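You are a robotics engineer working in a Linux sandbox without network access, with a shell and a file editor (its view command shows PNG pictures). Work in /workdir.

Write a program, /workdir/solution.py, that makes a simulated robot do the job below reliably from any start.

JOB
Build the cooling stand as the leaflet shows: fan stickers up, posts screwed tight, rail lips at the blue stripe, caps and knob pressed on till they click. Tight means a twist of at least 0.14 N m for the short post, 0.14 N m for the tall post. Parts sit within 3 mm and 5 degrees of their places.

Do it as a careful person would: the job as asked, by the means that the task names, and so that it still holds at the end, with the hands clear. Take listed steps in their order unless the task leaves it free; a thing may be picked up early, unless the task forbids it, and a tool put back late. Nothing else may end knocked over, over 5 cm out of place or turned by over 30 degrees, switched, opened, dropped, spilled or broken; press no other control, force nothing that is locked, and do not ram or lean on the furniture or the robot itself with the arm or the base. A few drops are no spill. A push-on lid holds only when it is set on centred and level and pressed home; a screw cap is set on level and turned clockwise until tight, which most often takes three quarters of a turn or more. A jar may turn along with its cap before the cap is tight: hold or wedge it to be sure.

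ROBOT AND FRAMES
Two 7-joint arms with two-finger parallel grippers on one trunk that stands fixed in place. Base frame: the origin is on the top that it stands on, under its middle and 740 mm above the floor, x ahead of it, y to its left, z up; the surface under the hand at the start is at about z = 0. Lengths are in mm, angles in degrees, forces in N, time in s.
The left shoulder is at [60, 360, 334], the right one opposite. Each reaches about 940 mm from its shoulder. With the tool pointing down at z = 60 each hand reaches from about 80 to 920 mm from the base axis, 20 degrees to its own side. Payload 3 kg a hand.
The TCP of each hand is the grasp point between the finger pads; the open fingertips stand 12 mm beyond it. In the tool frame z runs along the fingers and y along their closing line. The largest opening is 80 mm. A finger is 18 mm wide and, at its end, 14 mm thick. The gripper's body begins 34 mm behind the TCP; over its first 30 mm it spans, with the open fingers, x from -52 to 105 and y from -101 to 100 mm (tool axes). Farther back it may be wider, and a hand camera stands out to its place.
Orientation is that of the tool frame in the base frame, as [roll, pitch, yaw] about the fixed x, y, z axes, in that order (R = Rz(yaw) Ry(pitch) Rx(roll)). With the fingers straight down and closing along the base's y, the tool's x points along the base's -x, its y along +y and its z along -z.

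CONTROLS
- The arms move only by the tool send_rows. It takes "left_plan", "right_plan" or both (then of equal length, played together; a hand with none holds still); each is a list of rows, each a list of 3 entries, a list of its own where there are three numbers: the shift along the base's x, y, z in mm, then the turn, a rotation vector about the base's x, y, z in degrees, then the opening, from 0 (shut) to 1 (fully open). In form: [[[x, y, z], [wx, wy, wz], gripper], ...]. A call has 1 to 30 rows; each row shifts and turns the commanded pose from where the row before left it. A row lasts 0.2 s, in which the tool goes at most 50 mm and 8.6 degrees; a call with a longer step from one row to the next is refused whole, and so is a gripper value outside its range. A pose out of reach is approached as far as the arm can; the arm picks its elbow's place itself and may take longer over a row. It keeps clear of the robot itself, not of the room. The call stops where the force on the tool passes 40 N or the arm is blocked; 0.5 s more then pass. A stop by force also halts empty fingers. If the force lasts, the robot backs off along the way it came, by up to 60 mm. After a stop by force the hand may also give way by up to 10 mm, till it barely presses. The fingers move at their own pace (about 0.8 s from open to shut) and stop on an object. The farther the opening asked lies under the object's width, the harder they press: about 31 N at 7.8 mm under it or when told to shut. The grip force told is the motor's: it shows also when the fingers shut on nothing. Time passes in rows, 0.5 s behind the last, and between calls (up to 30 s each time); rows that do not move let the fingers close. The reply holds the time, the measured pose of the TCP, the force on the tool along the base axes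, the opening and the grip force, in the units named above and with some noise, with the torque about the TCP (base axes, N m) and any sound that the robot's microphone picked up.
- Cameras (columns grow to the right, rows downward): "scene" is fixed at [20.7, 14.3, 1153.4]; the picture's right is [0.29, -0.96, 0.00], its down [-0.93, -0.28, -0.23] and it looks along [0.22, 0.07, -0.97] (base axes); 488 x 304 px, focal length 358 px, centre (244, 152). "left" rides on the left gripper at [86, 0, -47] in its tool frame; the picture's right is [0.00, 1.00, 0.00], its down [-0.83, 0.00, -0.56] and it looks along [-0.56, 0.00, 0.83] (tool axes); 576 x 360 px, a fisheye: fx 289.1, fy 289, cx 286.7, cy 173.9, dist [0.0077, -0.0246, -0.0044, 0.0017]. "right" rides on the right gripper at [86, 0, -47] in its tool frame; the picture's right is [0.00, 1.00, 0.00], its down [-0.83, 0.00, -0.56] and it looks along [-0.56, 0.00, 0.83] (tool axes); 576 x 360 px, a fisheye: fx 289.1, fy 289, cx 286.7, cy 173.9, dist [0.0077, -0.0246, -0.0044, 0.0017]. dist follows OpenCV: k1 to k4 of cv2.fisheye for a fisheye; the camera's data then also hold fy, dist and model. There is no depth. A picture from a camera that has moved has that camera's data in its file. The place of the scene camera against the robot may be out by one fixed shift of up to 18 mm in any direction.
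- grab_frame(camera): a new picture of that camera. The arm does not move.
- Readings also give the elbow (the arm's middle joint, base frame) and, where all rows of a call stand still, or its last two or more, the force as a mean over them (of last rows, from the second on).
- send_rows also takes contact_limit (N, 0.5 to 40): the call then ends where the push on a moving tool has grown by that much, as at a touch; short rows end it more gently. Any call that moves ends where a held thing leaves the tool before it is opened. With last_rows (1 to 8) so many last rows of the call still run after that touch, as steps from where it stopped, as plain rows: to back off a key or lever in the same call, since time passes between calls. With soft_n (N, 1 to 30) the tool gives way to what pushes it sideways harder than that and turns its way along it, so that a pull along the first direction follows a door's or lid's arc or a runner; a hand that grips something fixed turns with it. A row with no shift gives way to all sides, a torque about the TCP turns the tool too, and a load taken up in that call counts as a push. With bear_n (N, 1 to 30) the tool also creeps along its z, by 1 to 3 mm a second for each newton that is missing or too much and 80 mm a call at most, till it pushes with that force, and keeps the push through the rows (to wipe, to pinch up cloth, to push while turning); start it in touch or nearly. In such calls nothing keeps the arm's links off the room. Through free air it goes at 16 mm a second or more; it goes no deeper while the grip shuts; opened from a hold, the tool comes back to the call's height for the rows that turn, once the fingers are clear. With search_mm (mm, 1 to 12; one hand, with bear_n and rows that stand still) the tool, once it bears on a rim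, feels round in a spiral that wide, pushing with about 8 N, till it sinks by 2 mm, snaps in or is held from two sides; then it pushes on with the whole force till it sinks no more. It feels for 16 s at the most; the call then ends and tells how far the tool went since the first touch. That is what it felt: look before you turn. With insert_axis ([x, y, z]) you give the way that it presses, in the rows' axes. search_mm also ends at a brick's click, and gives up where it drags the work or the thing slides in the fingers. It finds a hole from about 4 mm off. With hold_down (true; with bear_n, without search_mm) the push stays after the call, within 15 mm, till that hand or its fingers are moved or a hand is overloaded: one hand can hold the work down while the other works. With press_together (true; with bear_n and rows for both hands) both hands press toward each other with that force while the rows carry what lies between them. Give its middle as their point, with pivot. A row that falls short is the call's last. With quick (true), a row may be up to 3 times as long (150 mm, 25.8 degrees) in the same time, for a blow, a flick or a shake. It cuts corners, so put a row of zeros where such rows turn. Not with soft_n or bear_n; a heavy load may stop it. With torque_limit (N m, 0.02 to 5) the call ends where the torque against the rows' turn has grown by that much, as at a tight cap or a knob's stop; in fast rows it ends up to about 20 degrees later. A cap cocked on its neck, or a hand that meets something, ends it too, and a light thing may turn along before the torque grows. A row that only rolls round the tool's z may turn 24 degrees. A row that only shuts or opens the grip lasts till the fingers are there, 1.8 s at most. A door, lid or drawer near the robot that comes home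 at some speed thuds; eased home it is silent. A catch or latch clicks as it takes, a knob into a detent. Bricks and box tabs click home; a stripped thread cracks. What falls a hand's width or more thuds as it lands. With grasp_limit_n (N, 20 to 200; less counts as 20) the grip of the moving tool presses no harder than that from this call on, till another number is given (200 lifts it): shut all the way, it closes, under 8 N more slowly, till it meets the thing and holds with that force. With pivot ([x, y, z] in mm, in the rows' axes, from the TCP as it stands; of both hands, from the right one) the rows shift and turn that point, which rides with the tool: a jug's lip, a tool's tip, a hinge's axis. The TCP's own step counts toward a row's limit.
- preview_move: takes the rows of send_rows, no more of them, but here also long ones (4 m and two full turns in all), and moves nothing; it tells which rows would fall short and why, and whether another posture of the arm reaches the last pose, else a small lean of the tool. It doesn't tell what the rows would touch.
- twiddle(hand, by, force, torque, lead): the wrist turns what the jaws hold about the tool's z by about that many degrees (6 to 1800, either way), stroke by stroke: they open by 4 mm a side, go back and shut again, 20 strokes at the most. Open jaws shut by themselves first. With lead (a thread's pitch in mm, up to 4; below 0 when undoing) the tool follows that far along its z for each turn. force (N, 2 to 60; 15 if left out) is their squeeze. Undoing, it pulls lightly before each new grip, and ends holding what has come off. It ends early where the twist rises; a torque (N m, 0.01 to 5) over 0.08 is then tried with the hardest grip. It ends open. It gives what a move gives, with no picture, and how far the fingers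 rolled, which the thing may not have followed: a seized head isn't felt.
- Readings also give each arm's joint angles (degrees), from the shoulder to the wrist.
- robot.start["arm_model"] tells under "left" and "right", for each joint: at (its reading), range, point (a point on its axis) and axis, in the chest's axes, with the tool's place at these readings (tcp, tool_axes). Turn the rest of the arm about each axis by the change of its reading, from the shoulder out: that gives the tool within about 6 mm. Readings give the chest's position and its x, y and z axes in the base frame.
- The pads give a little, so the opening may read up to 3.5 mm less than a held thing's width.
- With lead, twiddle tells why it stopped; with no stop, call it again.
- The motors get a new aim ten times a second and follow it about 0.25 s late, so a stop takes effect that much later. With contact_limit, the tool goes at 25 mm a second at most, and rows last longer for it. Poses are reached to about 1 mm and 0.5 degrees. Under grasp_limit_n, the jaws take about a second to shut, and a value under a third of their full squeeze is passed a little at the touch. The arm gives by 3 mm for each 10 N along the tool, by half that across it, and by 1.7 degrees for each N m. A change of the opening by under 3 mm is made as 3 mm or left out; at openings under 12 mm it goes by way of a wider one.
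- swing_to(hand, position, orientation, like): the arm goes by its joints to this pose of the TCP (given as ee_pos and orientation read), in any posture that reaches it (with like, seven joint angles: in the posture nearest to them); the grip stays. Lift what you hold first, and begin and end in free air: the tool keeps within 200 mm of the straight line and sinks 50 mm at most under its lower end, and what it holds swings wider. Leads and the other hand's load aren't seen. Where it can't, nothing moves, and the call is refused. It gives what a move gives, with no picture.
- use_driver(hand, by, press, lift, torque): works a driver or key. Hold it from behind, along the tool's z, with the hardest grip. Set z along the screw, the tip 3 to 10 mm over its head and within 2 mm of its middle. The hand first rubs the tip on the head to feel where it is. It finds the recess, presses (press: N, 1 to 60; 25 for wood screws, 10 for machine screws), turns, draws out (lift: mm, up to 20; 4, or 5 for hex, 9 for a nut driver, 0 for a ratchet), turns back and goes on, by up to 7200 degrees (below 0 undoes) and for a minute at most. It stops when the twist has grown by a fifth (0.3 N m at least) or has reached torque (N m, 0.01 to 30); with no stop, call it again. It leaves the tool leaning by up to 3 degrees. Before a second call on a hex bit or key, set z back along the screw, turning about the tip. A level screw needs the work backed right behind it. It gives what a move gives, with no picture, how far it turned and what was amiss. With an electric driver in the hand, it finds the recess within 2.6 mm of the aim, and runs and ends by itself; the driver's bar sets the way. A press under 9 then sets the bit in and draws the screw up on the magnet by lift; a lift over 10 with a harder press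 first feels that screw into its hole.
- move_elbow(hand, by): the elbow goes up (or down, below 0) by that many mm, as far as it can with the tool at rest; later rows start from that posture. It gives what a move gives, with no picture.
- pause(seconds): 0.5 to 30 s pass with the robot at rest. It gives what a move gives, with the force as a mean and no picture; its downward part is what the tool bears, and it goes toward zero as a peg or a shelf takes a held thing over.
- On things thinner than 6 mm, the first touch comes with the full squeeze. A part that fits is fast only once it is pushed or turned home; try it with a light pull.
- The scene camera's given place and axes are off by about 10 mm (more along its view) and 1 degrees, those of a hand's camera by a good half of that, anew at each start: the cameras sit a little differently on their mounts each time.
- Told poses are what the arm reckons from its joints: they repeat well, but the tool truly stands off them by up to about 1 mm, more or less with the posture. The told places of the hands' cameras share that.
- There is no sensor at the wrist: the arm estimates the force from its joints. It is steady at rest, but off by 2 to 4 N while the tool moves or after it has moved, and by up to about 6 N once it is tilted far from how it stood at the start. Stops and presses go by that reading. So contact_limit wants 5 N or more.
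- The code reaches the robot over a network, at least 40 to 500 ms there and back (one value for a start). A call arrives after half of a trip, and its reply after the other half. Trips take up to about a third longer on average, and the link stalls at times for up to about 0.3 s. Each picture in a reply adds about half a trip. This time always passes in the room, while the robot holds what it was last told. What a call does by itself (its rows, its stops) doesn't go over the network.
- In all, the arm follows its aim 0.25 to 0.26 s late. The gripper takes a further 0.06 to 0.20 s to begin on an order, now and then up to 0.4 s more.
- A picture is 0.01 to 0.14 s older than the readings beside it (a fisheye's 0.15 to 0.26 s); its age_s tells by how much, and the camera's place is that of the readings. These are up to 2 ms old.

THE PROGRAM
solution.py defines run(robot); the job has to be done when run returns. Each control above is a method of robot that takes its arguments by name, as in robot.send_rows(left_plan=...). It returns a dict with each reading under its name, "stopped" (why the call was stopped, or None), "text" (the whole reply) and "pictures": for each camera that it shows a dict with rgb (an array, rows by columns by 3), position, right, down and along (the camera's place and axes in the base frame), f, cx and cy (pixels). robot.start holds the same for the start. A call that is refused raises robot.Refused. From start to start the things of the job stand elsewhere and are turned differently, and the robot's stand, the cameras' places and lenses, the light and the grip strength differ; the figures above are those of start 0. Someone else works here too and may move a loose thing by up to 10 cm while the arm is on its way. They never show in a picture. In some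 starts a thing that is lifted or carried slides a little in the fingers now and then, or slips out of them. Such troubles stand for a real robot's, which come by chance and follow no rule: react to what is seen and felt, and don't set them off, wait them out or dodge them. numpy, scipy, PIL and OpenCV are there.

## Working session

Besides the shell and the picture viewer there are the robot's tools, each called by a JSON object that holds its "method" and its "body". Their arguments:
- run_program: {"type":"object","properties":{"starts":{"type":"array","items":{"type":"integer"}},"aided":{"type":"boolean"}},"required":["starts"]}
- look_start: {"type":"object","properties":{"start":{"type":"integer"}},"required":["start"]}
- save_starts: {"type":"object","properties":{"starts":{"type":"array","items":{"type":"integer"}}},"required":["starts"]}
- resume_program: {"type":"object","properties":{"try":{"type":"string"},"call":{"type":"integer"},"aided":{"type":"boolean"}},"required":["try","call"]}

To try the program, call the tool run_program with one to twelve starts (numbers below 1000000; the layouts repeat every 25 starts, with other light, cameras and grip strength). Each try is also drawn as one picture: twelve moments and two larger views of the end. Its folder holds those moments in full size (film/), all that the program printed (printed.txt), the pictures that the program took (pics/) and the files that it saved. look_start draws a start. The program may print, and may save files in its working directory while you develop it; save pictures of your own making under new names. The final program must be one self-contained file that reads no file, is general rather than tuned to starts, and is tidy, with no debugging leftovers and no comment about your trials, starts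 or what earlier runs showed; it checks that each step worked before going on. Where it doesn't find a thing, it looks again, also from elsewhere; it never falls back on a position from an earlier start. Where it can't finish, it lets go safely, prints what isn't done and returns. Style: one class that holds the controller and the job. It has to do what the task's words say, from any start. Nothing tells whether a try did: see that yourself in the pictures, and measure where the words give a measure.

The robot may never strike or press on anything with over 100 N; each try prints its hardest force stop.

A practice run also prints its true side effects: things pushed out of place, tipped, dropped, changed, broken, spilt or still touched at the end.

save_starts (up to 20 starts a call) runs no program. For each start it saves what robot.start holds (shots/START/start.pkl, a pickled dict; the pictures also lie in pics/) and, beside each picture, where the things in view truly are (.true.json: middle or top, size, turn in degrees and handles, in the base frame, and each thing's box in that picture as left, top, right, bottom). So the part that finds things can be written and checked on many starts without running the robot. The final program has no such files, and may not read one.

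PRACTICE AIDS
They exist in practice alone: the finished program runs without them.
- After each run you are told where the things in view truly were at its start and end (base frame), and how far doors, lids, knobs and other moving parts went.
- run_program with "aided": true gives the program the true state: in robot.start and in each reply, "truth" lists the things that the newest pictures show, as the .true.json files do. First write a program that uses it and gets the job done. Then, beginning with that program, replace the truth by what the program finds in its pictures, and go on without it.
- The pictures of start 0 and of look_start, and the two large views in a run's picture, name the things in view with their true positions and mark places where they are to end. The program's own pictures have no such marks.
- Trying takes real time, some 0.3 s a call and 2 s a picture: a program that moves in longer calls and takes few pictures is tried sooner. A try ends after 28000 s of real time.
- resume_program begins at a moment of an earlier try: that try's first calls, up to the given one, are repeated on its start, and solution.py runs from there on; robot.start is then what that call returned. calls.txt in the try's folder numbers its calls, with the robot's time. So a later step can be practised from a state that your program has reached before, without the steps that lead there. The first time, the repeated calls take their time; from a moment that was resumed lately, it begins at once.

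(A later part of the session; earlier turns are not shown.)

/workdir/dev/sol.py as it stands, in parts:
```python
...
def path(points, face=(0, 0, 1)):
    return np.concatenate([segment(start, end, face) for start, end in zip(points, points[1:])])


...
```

```bash
cd /workdir && cat src/h_job.py && cat src/e_seeing.py
```

```text
    # ------------------------------------------------------------------------------------------ the job

    def holder(self):
        return next((hand for hand in HANDS if self.held[hand]), None)

    def put_down(self, hand):
        """Lowers the held part onto whatever is below it, and lets go."""
        part, pose = self.held[hand], self.pose(hand)
        self.free_air[hand] = pose[2, 3]
        self.lower(hand, raised(pose, headroom(tilt_of(pose)) - pose[2, 3]), 3)
        part.pose = self.pose(hand) @ part.grasp
        self.forget(part)
        self.let_go(hand)

    def advance(self, seat):
        """Does the one thing that is needed next for a seat."""
        hand = self.holder()
        if hand:
            move = self.onward(hand, seat if self.surveyed else None)
            return move.action(move) if move else self.put_down(hand)
        if self.lost and self.surveyed:
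            return self.seek(self.lost.pop(0))
        if not self.surveyed or (self.missing(seat.kind) and not seat.part):
            return self.survey()
        if seat.part:
            return self.screw_tight(seat) if seat.screwed else self.press_home(seat)
        move = self.next_move(seat)
        if move.action not in (self.shove, self.roll):
            self.pick_up(move)
        return move.action(move)

    def back_off(self):
        """After a trouble, lifts what is held and not yet seated, and lets go of anything else."""
        for hand in HANDS:
            if self.held[hand] and not self.held[hand].seated:
                self.lift(hand)
            else:
                self.let_go(hand)

    def attempt(self, action, *arguments):
        """Tells whether an action went without trouble."""
        try:
            action(*arguments)
        except (RuntimeError, ValueError, self.robot.Refused) as trouble:
            print(trouble)
            return False
        return True

    def build(self):
        """Works through the seats in the leaflet's order, and at the end takes the hands clear."""
        for seat in self.seats:
            self.shunned = []
            for _ in range(STEPS):
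                if not seat.done and not self.attempt(self.advance, seat):
                    self.attempt(self.back_off) or self.attempt(self.back_off)
            if not seat.done:
                break
        if self.holder():
            self.attempt(self.put_down, self.holder())
        for hand in HANDS:
            self.attempt(self.follow, hand, parked(hand, np.array([600, 0])))
        left = [seat.kind for seat in self.seats if not seat.done]
        print('Not done: ' + ', '.join(left) if left else 'The stand is built.')


def run(robot):
    StandBuilder(robot).build()

    # ------------------------------------------------------------------------------------------ finding things

    def look(self, hand):
        """A picture from a hand's camera at rest, with the camera's pose and what stands in its way."""
        self.send(hand, STILL)
        picture = self.robot.grab_frame(camera=hand)['pictures'][hand]
        told = frame(picture['position'])
        told[:3, :3] = np.array([picture['right'], picture['down'], picture['along']]).T
        tool = told @ inv(self.lens.setdefault(hand, inv(self.pose(hand)) @ told))
        blockers = placed(finger_solids(self.opening(hand)), tool) + SCREENS
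        for arm in HANDS:
            points = arm_points(arm_frames(arm, self.joints(arm)))
            blockers += [rod(2 * r, z - r, z + r, x, y) for (x, y, z), r in zip(points, ARM_RADII) if z < told[2, 3]]
        blockers += placed([box(150, 206, -110, 12, 30)], self.pose(OTHER[hand]))
        view = Record(rgb=picture['rgb'].astype(np.float32), focal=np.array([picture['f'], picture['fy']]),
                      centre=np.array([picture['cx'], picture['cy']]), dist=list(picture['dist']), told=told,
                      camera=told @ self.mount.get(hand, np.eye(4)), tool=tool, blockers=blockers)
        if hand not in self.tint:
            self.tint[hand] = table_tint(view)
        view.tint = self.tint[hand]
        view.colours, view.gradients = colour_maps(view.rgb, view.tint), gradients(view.rgb)
        return view

    def look_at(self, hand, target, yaws, tilt, away):
        """A list with one picture of the target, or with none if the arm cannot get there."""
        return [self.look(hand)] if self.visit(hand, [viewpoint(target, yaw, tilt, away) for yaw in yaws]) else []

    def find_plate(self, views):
        """The plate is a grey slab with table round it and a blue stripe along one side."""
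        colours, plate = top_view(views, PLATE_TOP), MODELS['plate']
        seated = [solid for seat in self.seats if seat.part for solid in placed(seat.part.model.solids, seat.pose)]

        def match(pose):
            inside = stencil(plate.solids, pose)
            rim = stencil(plate.solids, pose, 24) - stencil(plate.solids, pose, 6)
            stripe = stencil([box(200, 14, 0, 1, 0, -89)], pose)
            return (mean_under(colours['green'], rim) + mean_under(colours['grey'] + colours['black'], inside)
                    + 0.5 * mean_under(colours['blue'], stripe))

        score, pose = best_places([frame(yaw=yaw) for yaw in range(0, 360, 4)], match, 1, 0)[0]
        if score < 1.3:
            raise RuntimeError('the plate was not found')
        return max((fit_pose(views, plate, way, (4, 4, 0, 0, 0, 1.5), blockers=placed(seated, way))
                    for way in (pose, pose @ frame(yaw=180))), key=lambda fit: fit.share).pose

    def calibrate(self, hand, views):
        """Works out how the hand's camera really sits on its mount, from pictures of the plate from several sides."""
        plate, spread = MODELS['plate'], np.array([10, 10, 0, 0, 0, 3, 6, 6, 8, 1, 1, 1.0])
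        start, side = self.find_plate(views), 1 if hand == 'right' else -1
        self.place_plate(start)
        for yaw, tilt, away in ((0, 0, 230), (60, 25, 260), (120, 0, 230), (180, 0, 230), (-60, 0, 230)):
            views = views + self.look_at(hand, carry(start, (0, 0, PLATE_TOP)), side * yaw + np.array([0, -20, 20]),
                                         tilt, away)
        marks = []
        for view in views:
            fit = fit_pose([view], plate, start, (12, 12, 6, 0.5, 0.5, 1.5))
            if fit.share > 0.45 and fit.count > 250:
                points = seen_edges(view, view.camera, plate, fit.pose, ())[::10, 0]
                marks.append((view, points, project(view, carry(inv(view.camera) @ fit.pose, points))))

        def scene(x, view):
            return altered(view.told, x[6:]), altered(start, x[:6])

        def misses(x):
            return np.concatenate([(project(view, carry(np.linalg.solve(*scene(x * spread, view)), points))
                                    - pixels).ravel() for view, points, pixels in marks] + [x])

        rough = least_squares(misses, 0 * spread, loss='cauchy', f_scale=2).x * spread
        fit = fit_edges(views, plate, lambda x, view: scene(rough + x, view), spread, reaches=(5, 4, 3, 2, 2))
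        if fit.share < 0.55 or fit.doubt[6:9].max() > 1:
            raise RuntimeError(f'the {hand} camera could not be calibrated')
        self.mount[hand] = altered(np.eye(4), (rough + fit.x)[6:])
        for view in views:
            view.camera = view.told @ self.mount[hand]
        return views

    def place_plate(self, pose):
        """Notes where the plate is; what is seated on it goes with it."""
        self.plate = pose
        for seat in self.seats:
            if seat.part:
                seat.part.pose = pose @ seat.end

    def find_table(self, views):
        """The table's two ends, as far as it has been seen. A wall stands just beyond the right one."""
        table = MAP_CORNER[1] + MAP_STEP * np.flatnonzero(top_view(views, 0)['green'][130:260].mean(0) > 0.6)
        self.edges = min([*table, *LEAST_EDGES]), max([*table, *LEAST_EDGES])

    def find_leaflet(self, views):
        """The leaflet is known by its front edge, with table before it and beside it."""
        green = top_view(views, 0)['green']

        def match(pose):
            front, sheet = stencil([box(420, 24, 0, 1, 0, -14)], pose), stencil([box(420, 40, 0, 1, 0, 22)], pose)
            sides = stencil([box(26, 30, 0, 1, x, 10) for x in (-226, 226)], pose)
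            return (mean_under(green, front) + mean_under(green, sides)) / 2 - mean_under(green, sheet)

        score, pose = best_places([frame(yaw=yaw) for yaw in range(-134, -45, 2)], match, 1, 0)[0]
        if score > 0.6:
            self.leaflet = pose

    def floor_under(self, spot):
        """The height of whatever a loose part would lie on there."""
        solids = self.things([part for part in self.parts if not part.seated])
        return max([0.0] + [pose[2, 3] + half[2] for pose, half, is_round in solids if half[0] > 14
                            and distance([(pose, half, is_round)], np.array([[*spot[:2], pose[2, 3]]]))[0] < 0])

    def guesses(self, kind, colours, count):
        """Poses in which a part of this kind would explain a patch of colour that no known part explains."""
        model = MODELS[kind]
        known = [solid for part in self.parts if set(part.model.colours) & set(model.colours)
                 for solid in placed(part.model.solids, part.pose)]
        known += placed([box(440, 400, 0, 1, 0, 200)], self.leaflet) if self.leaflet is not None else []
        known += placed(MODELS['plate'].solids, self.plate) if 'grey' in model.colours else []
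        ends = TABLE_FRONT + 10, TABLE_BACK - 5
        table = box(np.ptp(ends), np.ptp(self.edges), 0, 1, np.mean(ends), np.mean(self.edges))
        colour = sum(colours[name] for name in model.colours) * cover([table]) * (1 - cover(known, 3))

        def match(pose):
            rim = stencil(model.solids, pose, 8) - stencil(model.solids, pose, 2)
            return mean_under(colour, stencil(model.solids, pose)) - mean_under(colour + colours['black'] / 4, rim)

        for poses in resting_poses(kind):
            for score, pose in best_places(poses, match, count, model.size.min() + 4):
                centre = middle(model, pose)
                for floor in {self.floor_under(centre), 12 * (kind == 'guard')} if score > 0.2 else ():
                    yield resting(model, pose, floor)
                    if len(model.solids) > 1 and not (model.round and upright(pose)):
                        yield resting(model, altered(pose, (0, 0, 0, 0, 0, 180), frame(centre)), floor)

    def missing(self, kind):
        return sum(seat.kind == kind for seat in self.seats) - sum(part.kind == kind for part in self.parts)

    def find_parts(self, views):
        """Finds the parts that are not known, large ones first, so that small ones are not seen in them."""
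        colours = top_view(views, 12)
        for kind in ('lipped rail', 'plain rail', 'fan', 'guard', 'tall post', 'short post', 'knob', 'cap'):
            model, wanted = MODELS[kind], self.missing(kind)
            fits = []
            for pose in self.guesses(kind, colours, wanted + 2) if wanted else ():
                near = sorted((view for view in views if in_sight(view, carry(pose, model.body))[1].mean() > 0.3),
                              key=lambda view: norm((view.camera - pose)[:3, 3]))[:4]
                fits.append(fit_pose(near, model, pose, planar(model, pose, 3), blockers=self.things()))
                fits[-1].pose = right_way_up(near, model, fits[-1].pose)
            for fit in sorted(fits, key=lambda fit: -fit.score):
                others = [solid for part in self.parts for solid in placed(part.model.solids, part.pose)]
                if wanted and fit.score > 0.25 and distance(others, carry(fit.pose, model.body)).min() > 0:
                    self.admit(Record(kind=kind, model=model, pose=fit.pose, seated=False))
                    wanted -= 1
        raised_guards = [part.pose[:3, 3] for part in self.parts if part.kind == 'guard' and 6 < part.pose[2, 3] < 18]
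        if len(raised_guards) > 1 and not self.clutter:
            one, other = max(itertools.combinations(raised_guards, 2), key=lambda pair: norm(pair[0] - pair[1]))
            bar = frame((one + other) / 2, heading(one - other))
            self.clutter = placed([box(norm(one - other) + 110, 34, -12, 0)], bar)

    def survey(self):
        """Looks over the whole table with both hands and finds the plate, the furniture and the loose parts."""
        views, shift = [], SURVEY_SHIFTS[self.surveys % len(SURVEY_SHIFTS)]
        self.surveys += 1
        for hand in HANDS:
            self.grip(hand, 80)
            own = []
            for x, y in np.add(SURVEY[hand], shift):
                own += self.look_at(hand, (x, max(y, self.edges[0] + 100), 0), [0], 34, 420)
                if own and self.leaflet is None:
                    self.find_table(views + own)
            views += own if hand in self.mount else self.calibrate(hand, own)
        self.place_plate(self.find_plate(views))
        self.find_table(views)
        self.find_leaflet(views)
        self.find_parts(views)
        for kind in filter(self.missing, MODELS):
            spot = middle(MODELS[kind], self.search(views, kind, np.zeros(3), 1000)[0])
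            self.lost.append(Record(kind=kind, spot=spot, reaches=[FAR]))
        self.surveyed = True

    def look_round(self, spot, away):
        """Pictures of a spot from above and from several sides."""
        views, sides = [], [(0, 34, 30), (0, -5, 0), (95, -5, 0), (180, -5, 0), (-95, -5, 0)]
        for hand, farther in itertools.product(sorted(HANDS, key=lambda hand: self.pose(hand)[2, 3]), (0, 70)):
            if len(views) < 4 + bool(farther):
                self.grip(hand, 80)
                for yaw, tilt, back in list(sides):
                    own = self.look_at(hand, spot, yaw + np.array([0, -30, 30]), tilt, away + back + farther)
                    views, sides = views + own, [side for side in sides if not own or side != (yaw, tilt, back)]
        return views

    def search(self, views, kind, spot, reach):
        """The most likely pose of a part that is not known, within some reach of a spot, and its rating."""
        model, known, found = MODELS[kind], self.things() + self.room()[2::2], []
        for view in views:
            add_evidence(view, model, self.plate, known)
        low = np.maximum(spot[:2] - reach, (TABLE_FRONT, self.edges[0]))
        high = np.minimum(spot[:2] + reach, (TABLE_BACK, self.edges[1]))
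        while len(found) < 2 and all(rating < 2 for _, rating in found):
            found.append(recognise(views, model, known, low, np.maximum(high, low + 20), self.chance))
        return max(found, key=lambda one: one[1])

    def seek(self, lost):
        """Looks for a part round the spot where it was last seen, and then closely at what was found."""
        model, close = MODELS[lost.kind], lost.reaches[0] == NEAR
        spot = lost.spot if close else np.r_[lost.spot[:2], self.floor_under(lost.spot) + 10]
        views = self.look_round(spot, 140 + model.size.max() / 3 if close else 230) if self.missing(lost.kind) else []
        if len(views) < 2:
            return
        pose, rating = self.search(views, lost.kind, spot, lost.reaches[0])
        spins = np.degrees(1 / np.maximum(np.roll(model.size, 1), np.roll(model.size, 2)))
        fit = fit_pose(views, model, pose, (1, 1, 1, *spins), pose @ model.solids[0][0], self.things())
        if close and rating > 1.1 and fit.share > 0.5:
            pose = levelled(model, fit.pose) if lean_of(model, fit.pose) < 2 * spins[0] else fit.pose
            self.admit(Record(kind=lost.kind, model=model, pose=right_way_up(views, model, pose), seated=False))
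        elif not close and rating > 0.5:
            self.lost.insert(0, Record(kind=lost.kind, spot=middle(model, fit.pose), reaches=[NEAR]))
        elif lost.reaches[1:]:
            self.lost.insert(0, Record(kind=lost.kind, spot=spot, reaches=lost.reaches[1:]))

    def admit(self, part):
        """Notes a part that was found. It may have fallen into a seat."""
        self.parts.append(part)
        for seat, angle in itertools.product(self.seats, part.model.turns):
            end = seat.pose @ frame(yaw=angle)
            off = carry(inv(self.plate @ end) @ part.pose, part.model.hull) - part.model.hull
            aside, above = norm(off[:, :2], axis=1).max(), np.abs(off[:, 2]).max()
            fits = aside < 2.5 + 1.5 * part.model.round and above < seat.proud
            if fits and seat.kind == part.kind and not seat.part and not part.seated:
                self.occupy(seat, part, end)
```

View /workdir/runs/037_start316/film.png

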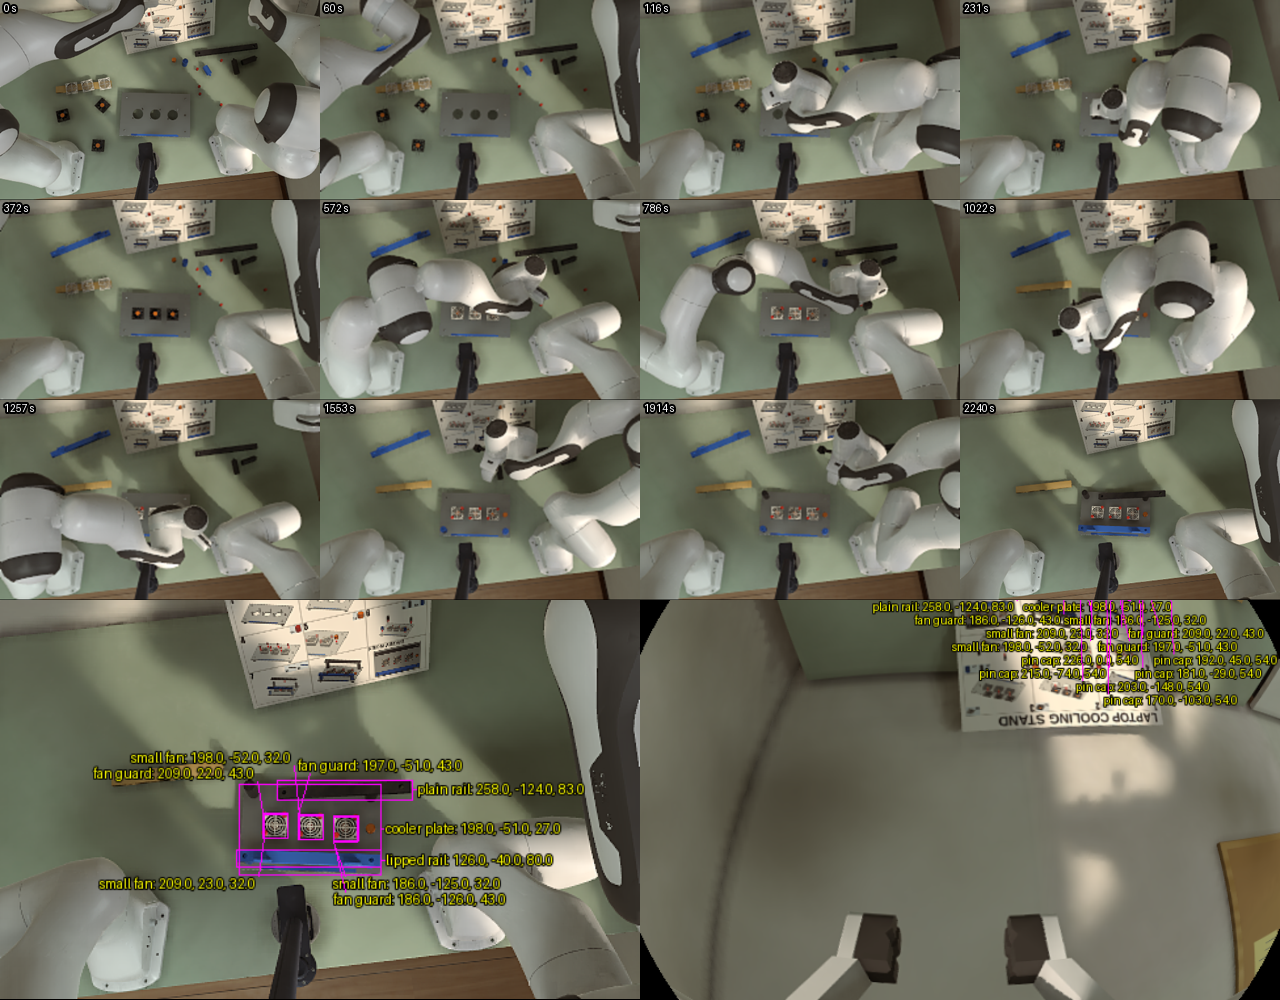

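```bash
cd /workdir && ls runs/037_start316/pics | tail -40; ls runs/037_start316/film; tail -60 runs/037_start316/calls.txt | cut -c1-220
```

```text
737_left.json
737_left.png
819_left.json
819_left.png
830_right.json
830_right.png
839_right.json
839_right.png
849_right.json
849_right.png
852_right.json
852_right.png
855_right.json
855_right.png
858_right.json
858_right.png
863_right.json
863_right.png
870_right.json
870_right.png
882_right.json
882_right.png
891_right.json
891_right.png
894_right.json
894_right.png
897_right.json
897_right.png
900_right.json
900_right.png
905_right.json
905_right.png
914_right.json
914_right.png
923_right.json
923_right.png
936_right.json
936_right.png
941_right.json
941_right.png
00_0s.png
01_60s.png
02_116s.png
03_231s.png
04_372s.png
05_572s.png
06_786s.png
07_1022s.png
08_1257s.png
09_1553s.png
10_1914s.png
11_2240s.png
1089 2150.5 s swing_to
1090 2152.0 s swing_to
1091 2152.3 s preview_move
1092 2153.3 s send_rows
1093 2153.6 s grab_frame
1094 2155.2 s send_rows
1095 2159.2 s send_rows
1096 2160.6 s send_rows
1097 2162.0 s send_rows
1098 2163.8 s send_rows
1099 2166.7 s swing_to
1100 2169.0 s swing_to
1101 2171.9 s swing_to
1102 2173.5 s swing_to
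1103 2173.8 s preview_move
1104 2174.8 s send_rows
1105 2175.1 s grab_frame
1106 2176.5 s send_rows
1107 2178.9 s send_rows
1108 2180.1 s send_rows
1109 2181.3 s send_rows
1110 2184.3 s send_rows
1111 2185.5 s send_rows
1112 2187.2 s send_rows
1113 2188.2 s send_rows
1114 2188.4 s grab_frame
1115 2190.3 s send_rows
1116 2193.2 s swing_to
1117 2195.1 s swing_to
1118 2196.6 s swing_to
1119 2198.0 s swing_to
1120 2200.2 s swing_to
1121 2202.3 s swing_to
1122 2202.7 s preview_move
1123 2203.7 s send_rows
1124 2204.0 s grab_frame
1125 2205.5 s send_rows
1126 2209.6 s send_rows
1127 2210.9 s send_rows
1128 2212.3 s send_rows
1129 2214.1 s send_rows
1130 2215.9 s swing_to
1131 2217.8 s swing_to
1132 2218.1 s preview_move
1133 2219.1 s send_rows
1134 2219.4 s grab_frame
1135 2220.9 s send_rows
1136 2223.3 s send_rows
1137 2224.5 s send_rows
1138 2225.7 s send_rows
1139 2226.9 s send_rows
1140 2229.7 s send_rows
1141 2230.8 s send_rows
1142 2232.5 s send_rows
1143 2233.5 s send_rows
1144 2233.8 s grab_frame
1145 2235.1 s swing_to
1146 2237.0 s swing_to
1147 2238.5 s swing_to
1148 2239.9 s swing_to
```

```bash
cd /workdir && ls runs/037_start316/pics | grep png | sort -n | tail -8; python - <<'E'
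from PIL import Image
import glob,os
fs=sorted(glob.glob('runs/037_start316/pics/*.png'),key=lambda f:int(os.path.basename(f).split('_')[0]))[-3:]
ims=[Image.open(f).convert('RGB').resize((864,540)) for f in fs]
a=Image.open('runs/037_start316/film/00_0s.png').convert('RGB');b=Image.open('runs/037_start316/film/08_1257s.png').convert('RGB');c=Image.open('runs/037_start316/film/10_1914s.png').convert('RGB')
ims+= [x.resize((864,540)) for x in (a,b,c)]
m=Image.new('RGB',(864*2,540*3))
for i,im in enumerate(ims): m.paste(im,((i//3)*864,(i%3)*540))
m.save('m.png')
print(fs)
E
```

```text
1083_left.png
1152_left.png
1159_left.png
1171_left.png
1180_left.png
1190_right.png
1200_right.png
1210_right.png
['runs/037_start316/pics/1190_right.png', 'runs/037_start316/pics/1200_right.png', 'runs/037_start316/pics/1210_right.png']
```

View /workdir/m.png

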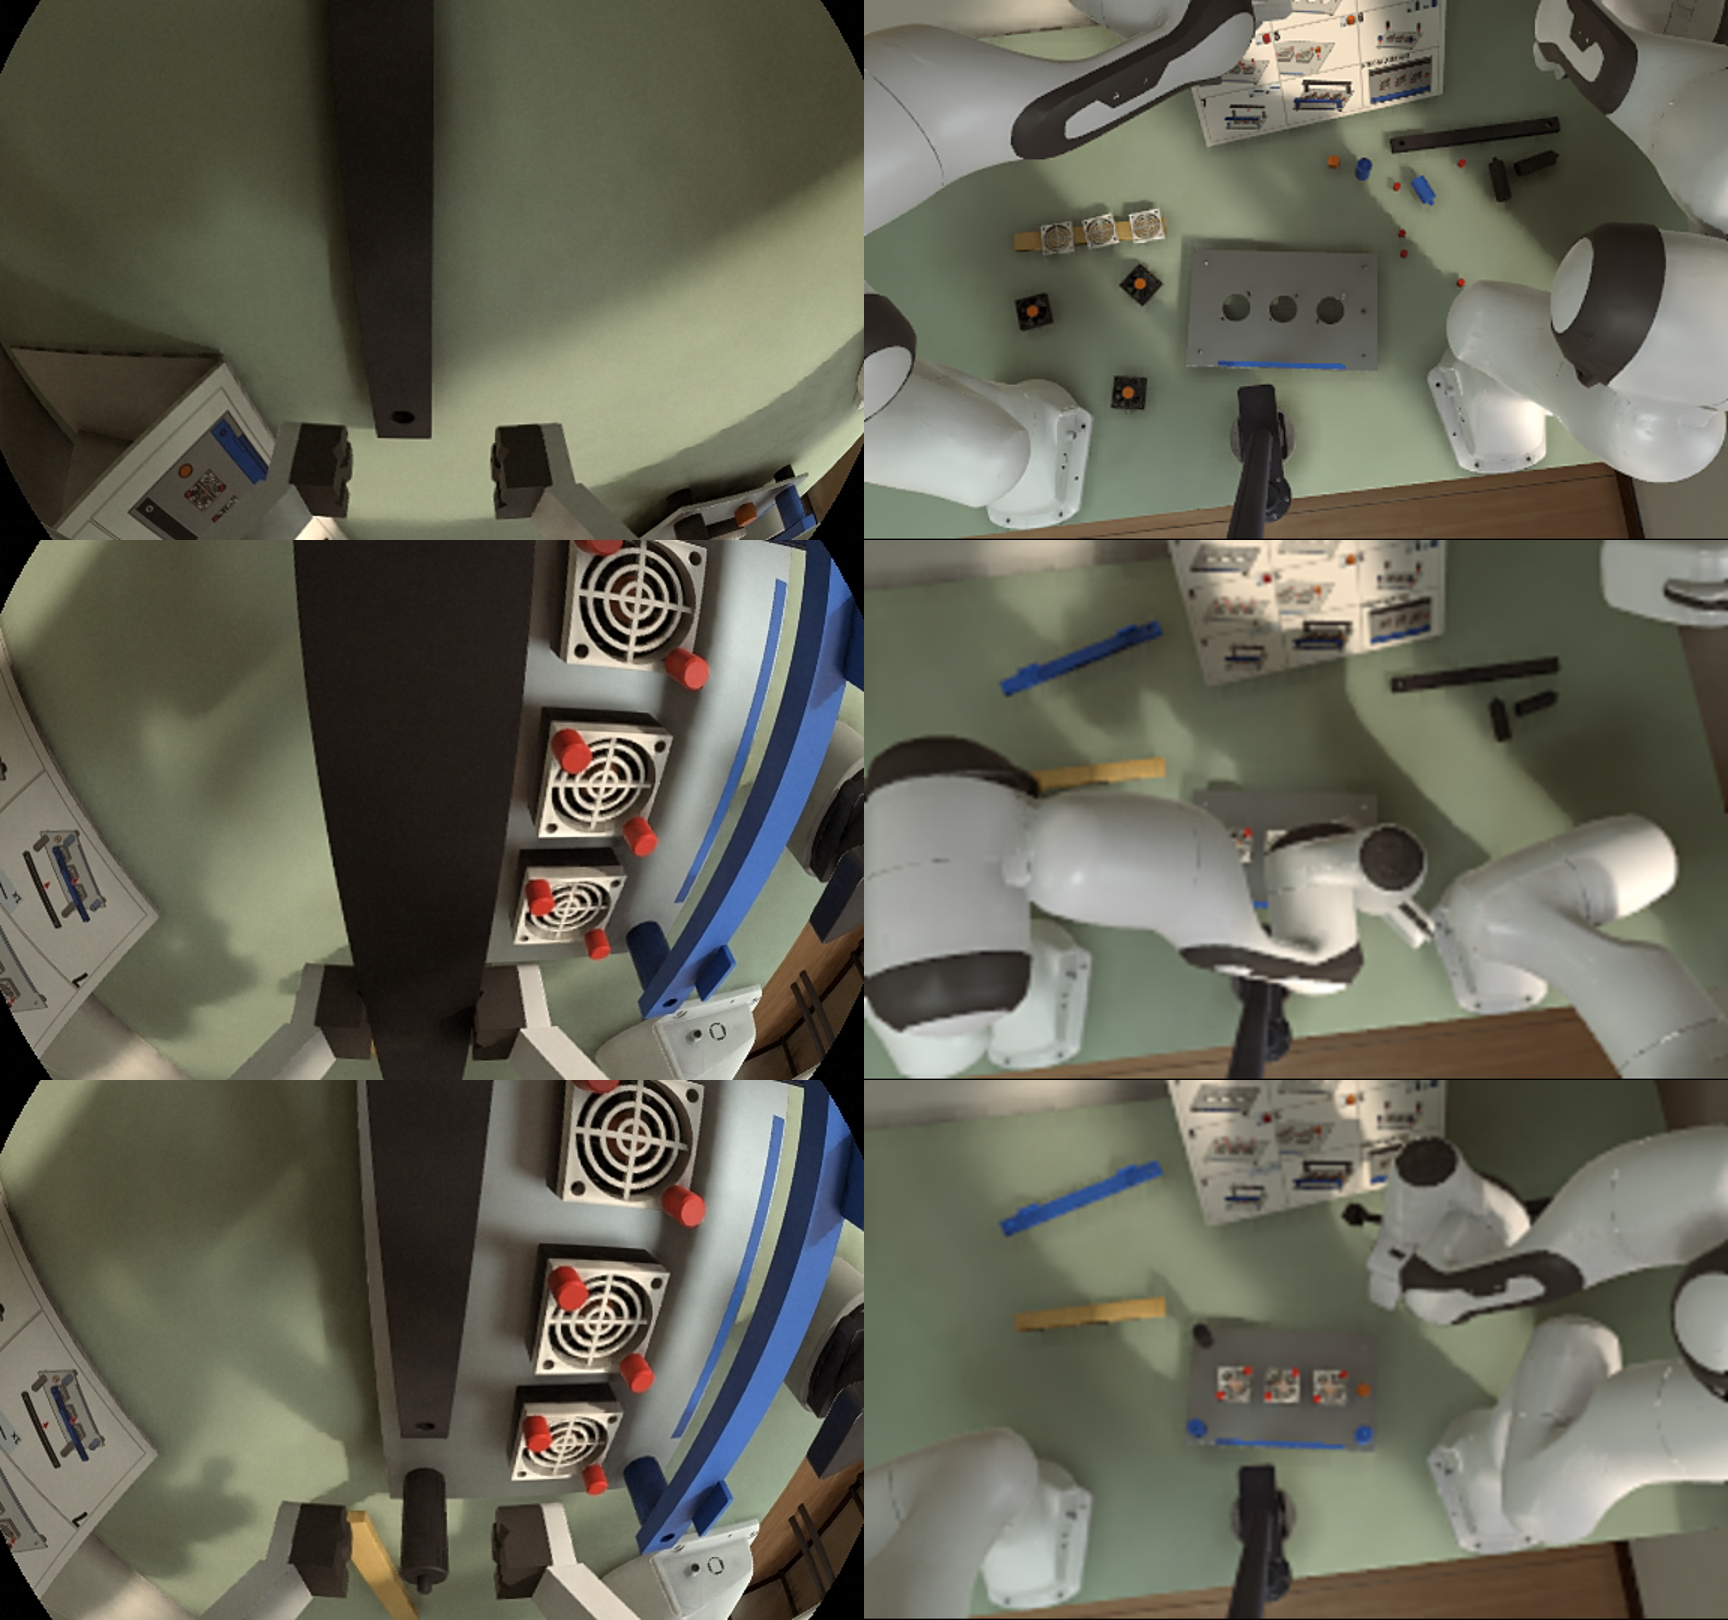

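```bash
cd /workdir && cat runs/037_start316/pics/1190_right.json; echo; cat src/c_pictures.py; ls shots | head -30
```

```text
{"position": [463.8, -495.2, 121.7], "right": [-0.9998, -0.0201, 0.0032], "down": [-0.0148, 0.8265, 0.5627], "along": [-0.0139, 0.5626, -0.8266], "f": 289.1, "cx": 286.7, "cy": 173.9, "fy": 289.0, "dist": [0.0077, -0.0246, -0.0044, 0.0017], "model": "fisheye", "age_s": 0.217}


# ---------------------------------------------------------------------------------------------------- pictures

SURVEY = {'left': ((220, 540), (450, 500), (450, 150), (220, 100)),
          'right': ((450, -80), (450, -430), (220, -430), (220, -80))}
SURVEY_SHIFTS = ((0, 0), (-60, 60), (40, -70), (-60, -70), (40, 60))
LEAST_EDGES = -515, 515                             # the table reaches at least this far to each side
TABLE_FRONT, TABLE_BACK = -80, 755
MAP_CORNER, MAP_SIZE, MAP_STEP = np.array([TABLE_FRONT, -900.0]), (420, 900), 2.0
COLOURS = ('green', 'grey', 'black', 'red', 'orange', 'blue')


def viewpoint(target, yaw, tilt, away):
    """The tool pose from which the hand's camera looks at a target from some way off."""
    pose = tool_frame(target, yaw, tilt)
    return pose @ frame(-np.array([86, 0, -47]) - away * np.array([-0.56, 0, 0.83]))


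def project(view, local):
    """Pixels of points that are given in the fisheye camera's own frame."""
    radius = np.hypot(local[..., 0], local[..., 1]) + 1e-9
    angle = np.arctan2(radius, local[..., 2])
    bent = angle * np.polyval([*view.dist[::-1], 1], angle * angle) / radius
    return local[..., :2] * bent[..., None] * view.focal + view.centre


def in_picture(view, pixels, border=4):
    size = np.array(view.rgb.shape[1::-1])
    return ((pixels > border) & (pixels < size - border)).all(-1) & (norm(pixels - view.centre, axis=-1) < 290 - border)


def in_sight(view, points, blockers=()):
    """The pixels of points in the base frame, and which of them the camera sees."""
    pixels = project(view, carry(inv(view.camera), points))
    seen = in_picture(view, pixels)
    seen[seen] = ~hidden(view.blockers + list(blockers), view.camera[:3, 3], points[seen], 1.0)
    return pixels, seen


def sample(image, pixels, how=cv2.INTER_LINEAR):
    spots = pixels.reshape(len(pixels), -1, 2).astype(np.float32)
    return cv2.remap(image, spots, None, how).reshape(pixels.shape[:-1] + image.shape[2:])


def blurred(image, width):
    return cv2.GaussianBlur(image, (0, 0), width)


def ramp(values, zero, one):
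    return np.clip((values - zero) / (one - zero), 0, 1)


def tints(rgb, blur):
    """Greenness, warmth and lightness of each pixel. Shade changes only the last, sunlight hardly the first."""
    red, green, blue = np.moveaxis(np.log(blurred(rgb, blur) + 6), -1, 0)
    return np.dstack([green - (red + blue) / 2, red - blue, (red + green + blue) / 3])


def table_tint(view):
    """The tints of the table in a picture that shows mostly table."""
    pixels, seen = in_sight(view, np.array(list(itertools.product(range(0, 700, 12), range(-540, 560, 12), [0.0]))))
    values = sample(tints(view.rgb, 2), pixels[seen])
    return np.median(values[values[:, 0] > np.percentile(values[:, 0], 45)], axis=0)


def colour_maps(rgb, table):
    """How much each pixel belongs to each of the COLOURS, judged against the table."""
    greenness, warmth, light = np.moveaxis(tints(rgb, 0.9) - table.astype(np.float32), -1, 0)
    plain = ramp(warmth, -0.55, -0.3) * ramp(warmth, 0.75, 0.45)
    green = plain * ramp(greenness, -0.065, -0.03)
    weight = (blurred(green, 1.5) > 0.8) + np.float32(1e-3)
    shade = light - blurred(light * weight, 15) / blurred(weight, 15)
    neutral, dark = plain * ramp(greenness, -0.32, -0.22), ramp(shade, -0.25, -0.55)
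    black = neutral * np.maximum(dark * (1 - green), ramp(shade, -0.7, -1.0))
    return dict(green=np.maximum(green - black, 0), grey=neutral * (1 - green) * (1 - dark), black=black,
                red=ramp(greenness, -0.2, -0.34) * ramp(warmth, 0.15, 0.4), blue=ramp(warmth, -0.3, -0.65),
                orange=ramp(greenness, -0.28, -0.16) * ramp(warmth, 0.7, 1.0))


def top_view(views, height):
    """The colours of a level plane on the map's grid, drawn from the views that look down on it most steeply."""
    grid = np.full(MAP_SIZE + (3,), float(height))
    grid[..., :2] = MAP_CORNER + MAP_STEP * np.moveaxis(np.indices(MAP_SIZE), 0, -1)
    total, colours = np.full(MAP_SIZE, 1e-6, np.float32), dict.fromkeys(COLOURS, 0)
    for view in views:
        coarse = grid[1::3, 1::3].reshape(-1, 3)
        ray = view.camera[:3, 3] - coarse
        weight = in_sight(view, coarse)[1] * ramp(ray[:, 2] / norm(ray, axis=1), 0.4, 1) ** 4 * 400 / norm(ray, axis=1)
        weight = cv2.erode(weight.reshape(MAP_SIZE[0] // 3, -1).astype(np.float32), None)
        weight, pixels = cv2.resize(weight, MAP_SIZE[::-1]), project(view, carry(inv(view.camera), grid))
        total += weight
        colours = {name: colours[name] + weight * sample(view.colours[name], pixels) for name in COLOURS}
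    return {name: colours[name] / (total + 1e-3) for name in COLOURS}


def cover(solids, grown=0, corner=MAP_CORNER, size=MAP_SIZE):
    """A map of the ground that the solids cover."""
    mask = np.ones(size, np.uint8)
    for solid in solids:
        cells = (corners(solid)[:, :2] - corner) / MAP_STEP
        cv2.fillConvexPoly(mask, cv2.convexHull(np.int32(16 * cells[:, ::-1])), 0, shift=4)
    return (cv2.distanceTransform(mask, cv2.DIST_L2, 3) * MAP_STEP <= grown).astype(np.float32)


def stencil(solids, pose, grown=0):
    """The same as a small map round the origin."""
    half = int(max(np.abs(corners(solid)[:, :2]).max() for solid in placed(solids, pose)) / MAP_STEP) + 14
    return cover(placed(solids, pose), grown, -half * MAP_STEP, (2 * half + 1,) * 2)


def mean_under(colour, mask):
    return cv2.filter2D(colour, -1, mask / mask.sum(), borderType=cv2.BORDER_CONSTANT)


def best_places(poses, match, count, apart):
    """The best few places for any of the poses, as (score, pose). match(pose) rates every cell of the map."""
    scores = np.array([match(pose) for pose in poses])
    best, places = scores.max(0), []
    for _ in range(count):
        cell = np.unravel_index(best.argmax(), MAP_SIZE)
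        pose = nudged(poses[scores[(..., *cell)].argmax()], (*MAP_CORNER + MAP_STEP * np.array(cell), 0))
        places.append((float(best[cell]), pose))
        cv2.circle(best, (int(cell[1]), int(cell[0])), int(apart / MAP_STEP), -1, -1)
    return places


def seen_edges(view, camera, model, pose, blockers):
    """The model's edge samples that the camera sees as outline or marks."""
    edges, eye = model.edges, carry(inv(pose), camera[:3, 3])
    facing = np.einsum('nkj,nj->nk', edges[:, 2:], eye - edges[:, 0]) > 0
    shown = facing[:, 0] != facing[:, 1]
    for i, solid in enumerate(model.solids):
        others = shown & (model.owner != i)
        shown[others] = ~hidden([solid], eye, edges[others, 0], 0.3)
    edges = edges[shown]
    edges = edges[in_picture(view, project(view, carry(inv(camera) @ pose, edges[:, 0])))]
    return edges[~hidden(view.blockers + list(blockers), camera[:3, 3], carry(pose, edges[:, 0]), 1.0)]


def edge_pixels(view, relative, edges):
    """Where the edge samples lie in the picture, and which way they run there."""
    pixels = project(view, carry(relative, edges[:, 0]))
    along = project(view, carry(relative, edges[:, 0] + 0.1 * edges[:, 1])) - pixels
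    return pixels, along / (norm(along, axis=1, keepdims=True) + 1e-9)


def find_edges(view, relative, edges, reach):
    """Looks across each edge sample for a step in the picture. Gives its pixel, the way across, and if it was found."""
    pixels, along = edge_pixels(view, relative, edges)
    across = along[:, ::-1] * [1, -1]
    steps = np.arange(-reach - 1.5, reach + 1.6, 0.5)
    spots = (pixels[:, None, None] + steps[:, None, None] * across[:, None, None]
             + np.array([-1.5, -0.5, 0.5, 1.5])[:, None] * along[:, None, None])
    strip = sample(view.rgb, spots, cv2.INTER_CUBIC).mean(2)
    slope, steps = norm(strip[:, 3:] - strip[:, :-3], axis=2), steps[:-3] + 0.75
    peaks = (slope[:, 1:-1] >= slope[:, :-2]) & (slope[:, 1:-1] >= slope[:, 2:])
    best = (slope[:, 1:-1] * peaks * np.exp(-0.5 * (steps[1:-1] / reach) ** 2)).argmax(1)
    rows = np.arange(len(edges))
    before, top, after = (slope[rows, best + k] for k in range(3))
    offset = steps[best + 1] + np.clip(0.25 * (before - after) / (before - 2 * top + after - 1e-9), -0.5, 0.5)
    return pixels + offset[:, None] * across, across, peaks[rows, best] & (top > 7)


def gradients(rgb):
    """The products xx, xy and yy of the picture's gradient, summed over its channels."""
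    dx, dy = (cv2.Sobel(blurred(rgb, 0.7), -1, *order) / 8 for order in ((1, 0), (0, 1)))
    return np.dstack([(dx * dx).sum(2), (dx * dy).sum(2), (dy * dy).sum(2)])


def sharpness(products, along):
    """From 0 to 1, how clear a step the gradient's products show across edges that run along given ways."""
    (xx, xy, yy), (u, v) = np.moveaxis(products, -1, 0), np.moveaxis(along, -1, 0)
    across, lengthwise = xx * v * v - 2 * xy * u * v + yy * u * u, xx * u * u + 2 * xy * u * v + yy * v * v
    strength = np.maximum(np.sqrt(np.abs(across)) - 0.7 * np.sqrt(np.abs(lengthwise)), 0)
    return strength / (strength + 3)


def vote(views, model, scene, spread, blockers):
    """Rough numbers for fit_edges: of many random ones, those that lay the model's edges on the sharpest steps."""
    x, chance = np.zeros(len(spread)), np.random.default_rng(0)
    for width in (1, 0.35, 0.12):
        moves = np.vstack([0 * x, chance.normal(0, width, (1500, len(x)))])
        votes = [np.zeros((1, len(moves)))]
        for view in views:
            camera, pose = scene(x, view)
            edges = seen_edges(view, camera, model, pose, blockers)
            edges = edges[::1 + len(edges) // 200]
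            if not len(edges):
                continue
            pixels, along = edge_pixels(view, inv(camera) @ pose, edges)
            slopes = np.stack([100 * (project(view, carry(np.linalg.solve(*scene(x + step / 100, view)), edges[:, 0]))
                                      - pixels) for step in np.diag(spread)], axis=1)
            blur = np.clip(0.15 * width * np.sqrt((slopes ** 2).sum((1, 2)).mean()), 0.3, 4)
            products = sample(blurred(view.gradients, blur), pixels[:, None] + moves @ slopes)
            votes.append(sharpness(products, along[:, None]))
        away = ((x / np.maximum(spread, 1e-9) + moves) ** 2).sum(1)
        x = x + moves[(np.vstack(votes).mean(0) - 0.003 * away).argmax()] * spread
    return x


def fit_edges(views, model, scene, spread, blockers=(), reaches=None):
    """Finds the numbers x for which the model's edges fall on those of the pictures.

    scene(x, view) gives the poses of the camera and of the model, and spread how far each number may be from zero.
    The fit starts from a vote, or else from zero with the given reaches in pixels.
    The result holds x, how unsure each number is, the share of the edges in view that matched, and their count.
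    """
    def misses(values):
        return np.concatenate([((project(view, carry(np.linalg.solve(*scene(values, view)), points)) - pixels)
                                * across).sum(1) for view, points, pixels, across in matches])

    spread = np.asarray(spread, float)
    free = np.diag(spread)[spread > 0]
    x = 0 * spread if reaches else vote(views, model, scene, spread, blockers)
    for reach in reaches or (3, 2, 2):
        matches, count = [], 0
        for view in views:
            camera, pose = scene(x, view)
            edges = seen_edges(view, camera, model, pose, blockers)
            if len(edges):
                pixels, across, found = find_edges(view, inv(camera) @ pose, edges, reach)
                matches.append((view, edges[found, 0], pixels[found], across[found]))
                count += len(edges)
        if not count:
            return Record(x=0 * x, doubt=spread, share=0.0, count=0)
        miss = misses(x)
        slopes = np.stack([(misses(x + 0.01 * step) - miss) / 0.01 for step in free], axis=1)
        here, move, scale = x[spread > 0] / spread[spread > 0], np.zeros(len(free)), max(reach / 4, 0.4)
        for softness in (3, 2, 1.5, 1, 1, 1):
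            weights = 1 / (1 + ((miss + slopes @ move) / (softness * scale)) ** 2) / (3 * scale) ** 2
            certainty = slopes.T @ (slopes * weights[:, None]) + np.eye(len(free))
            move = -np.linalg.solve(certainty, slopes.T @ (weights * miss) + here)
        x = x + move @ free
    return Record(x=x, doubt=np.sqrt(np.diag(inv(certainty))) @ free, share=(np.abs(misses(x)) < 1).sum() / count,
                  count=count)


def filled(views, model, pose, blockers=()):
    """The share of the model's body in view that shows its colours."""
    values = []
    for view in views:
        pixels, seen = in_sight(view, carry(pose, model.body), blockers)
        if seen.any():
            values.append(sum(sample(view.colours[name], pixels[seen]) for name in model.colours))
    return float(np.minimum(np.concatenate(values), 1).mean()) if values else 0.0


def planar(model, pose, doubt):
    """The spread for a part that has only been shifted and turned on what it lies on."""
    spin = 0 if model.round and abs(pose[2, 2]) > 0.9 else np.degrees(doubt / max(model.size.max() / 2, 15))
    return doubt, doubt, 0, 0, 0, spin


def fit_pose(views, model, pose, spread, pivot=None, blockers=()):
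    """Fits a model near a pose; the spread is along the pivot's axes, by default those of the base at its middle."""
    pivot = frame(middle(model, pose)) if pivot is None else pivot
    fit = fit_edges(views, model, lambda x, view: (view.camera, altered(pose, x, pivot)), spread, blockers)
    fit.pose = altered(pose, fit.x, pivot)
    fit.filled = filled(views, model, fit.pose, blockers)
    fit.score = fit.share * fit.filled
    return fit
0
1
10
11
12
13
14
15
16
17
18
19
2
20
21
22
23
24
3
4
5
6
7
8
9
```

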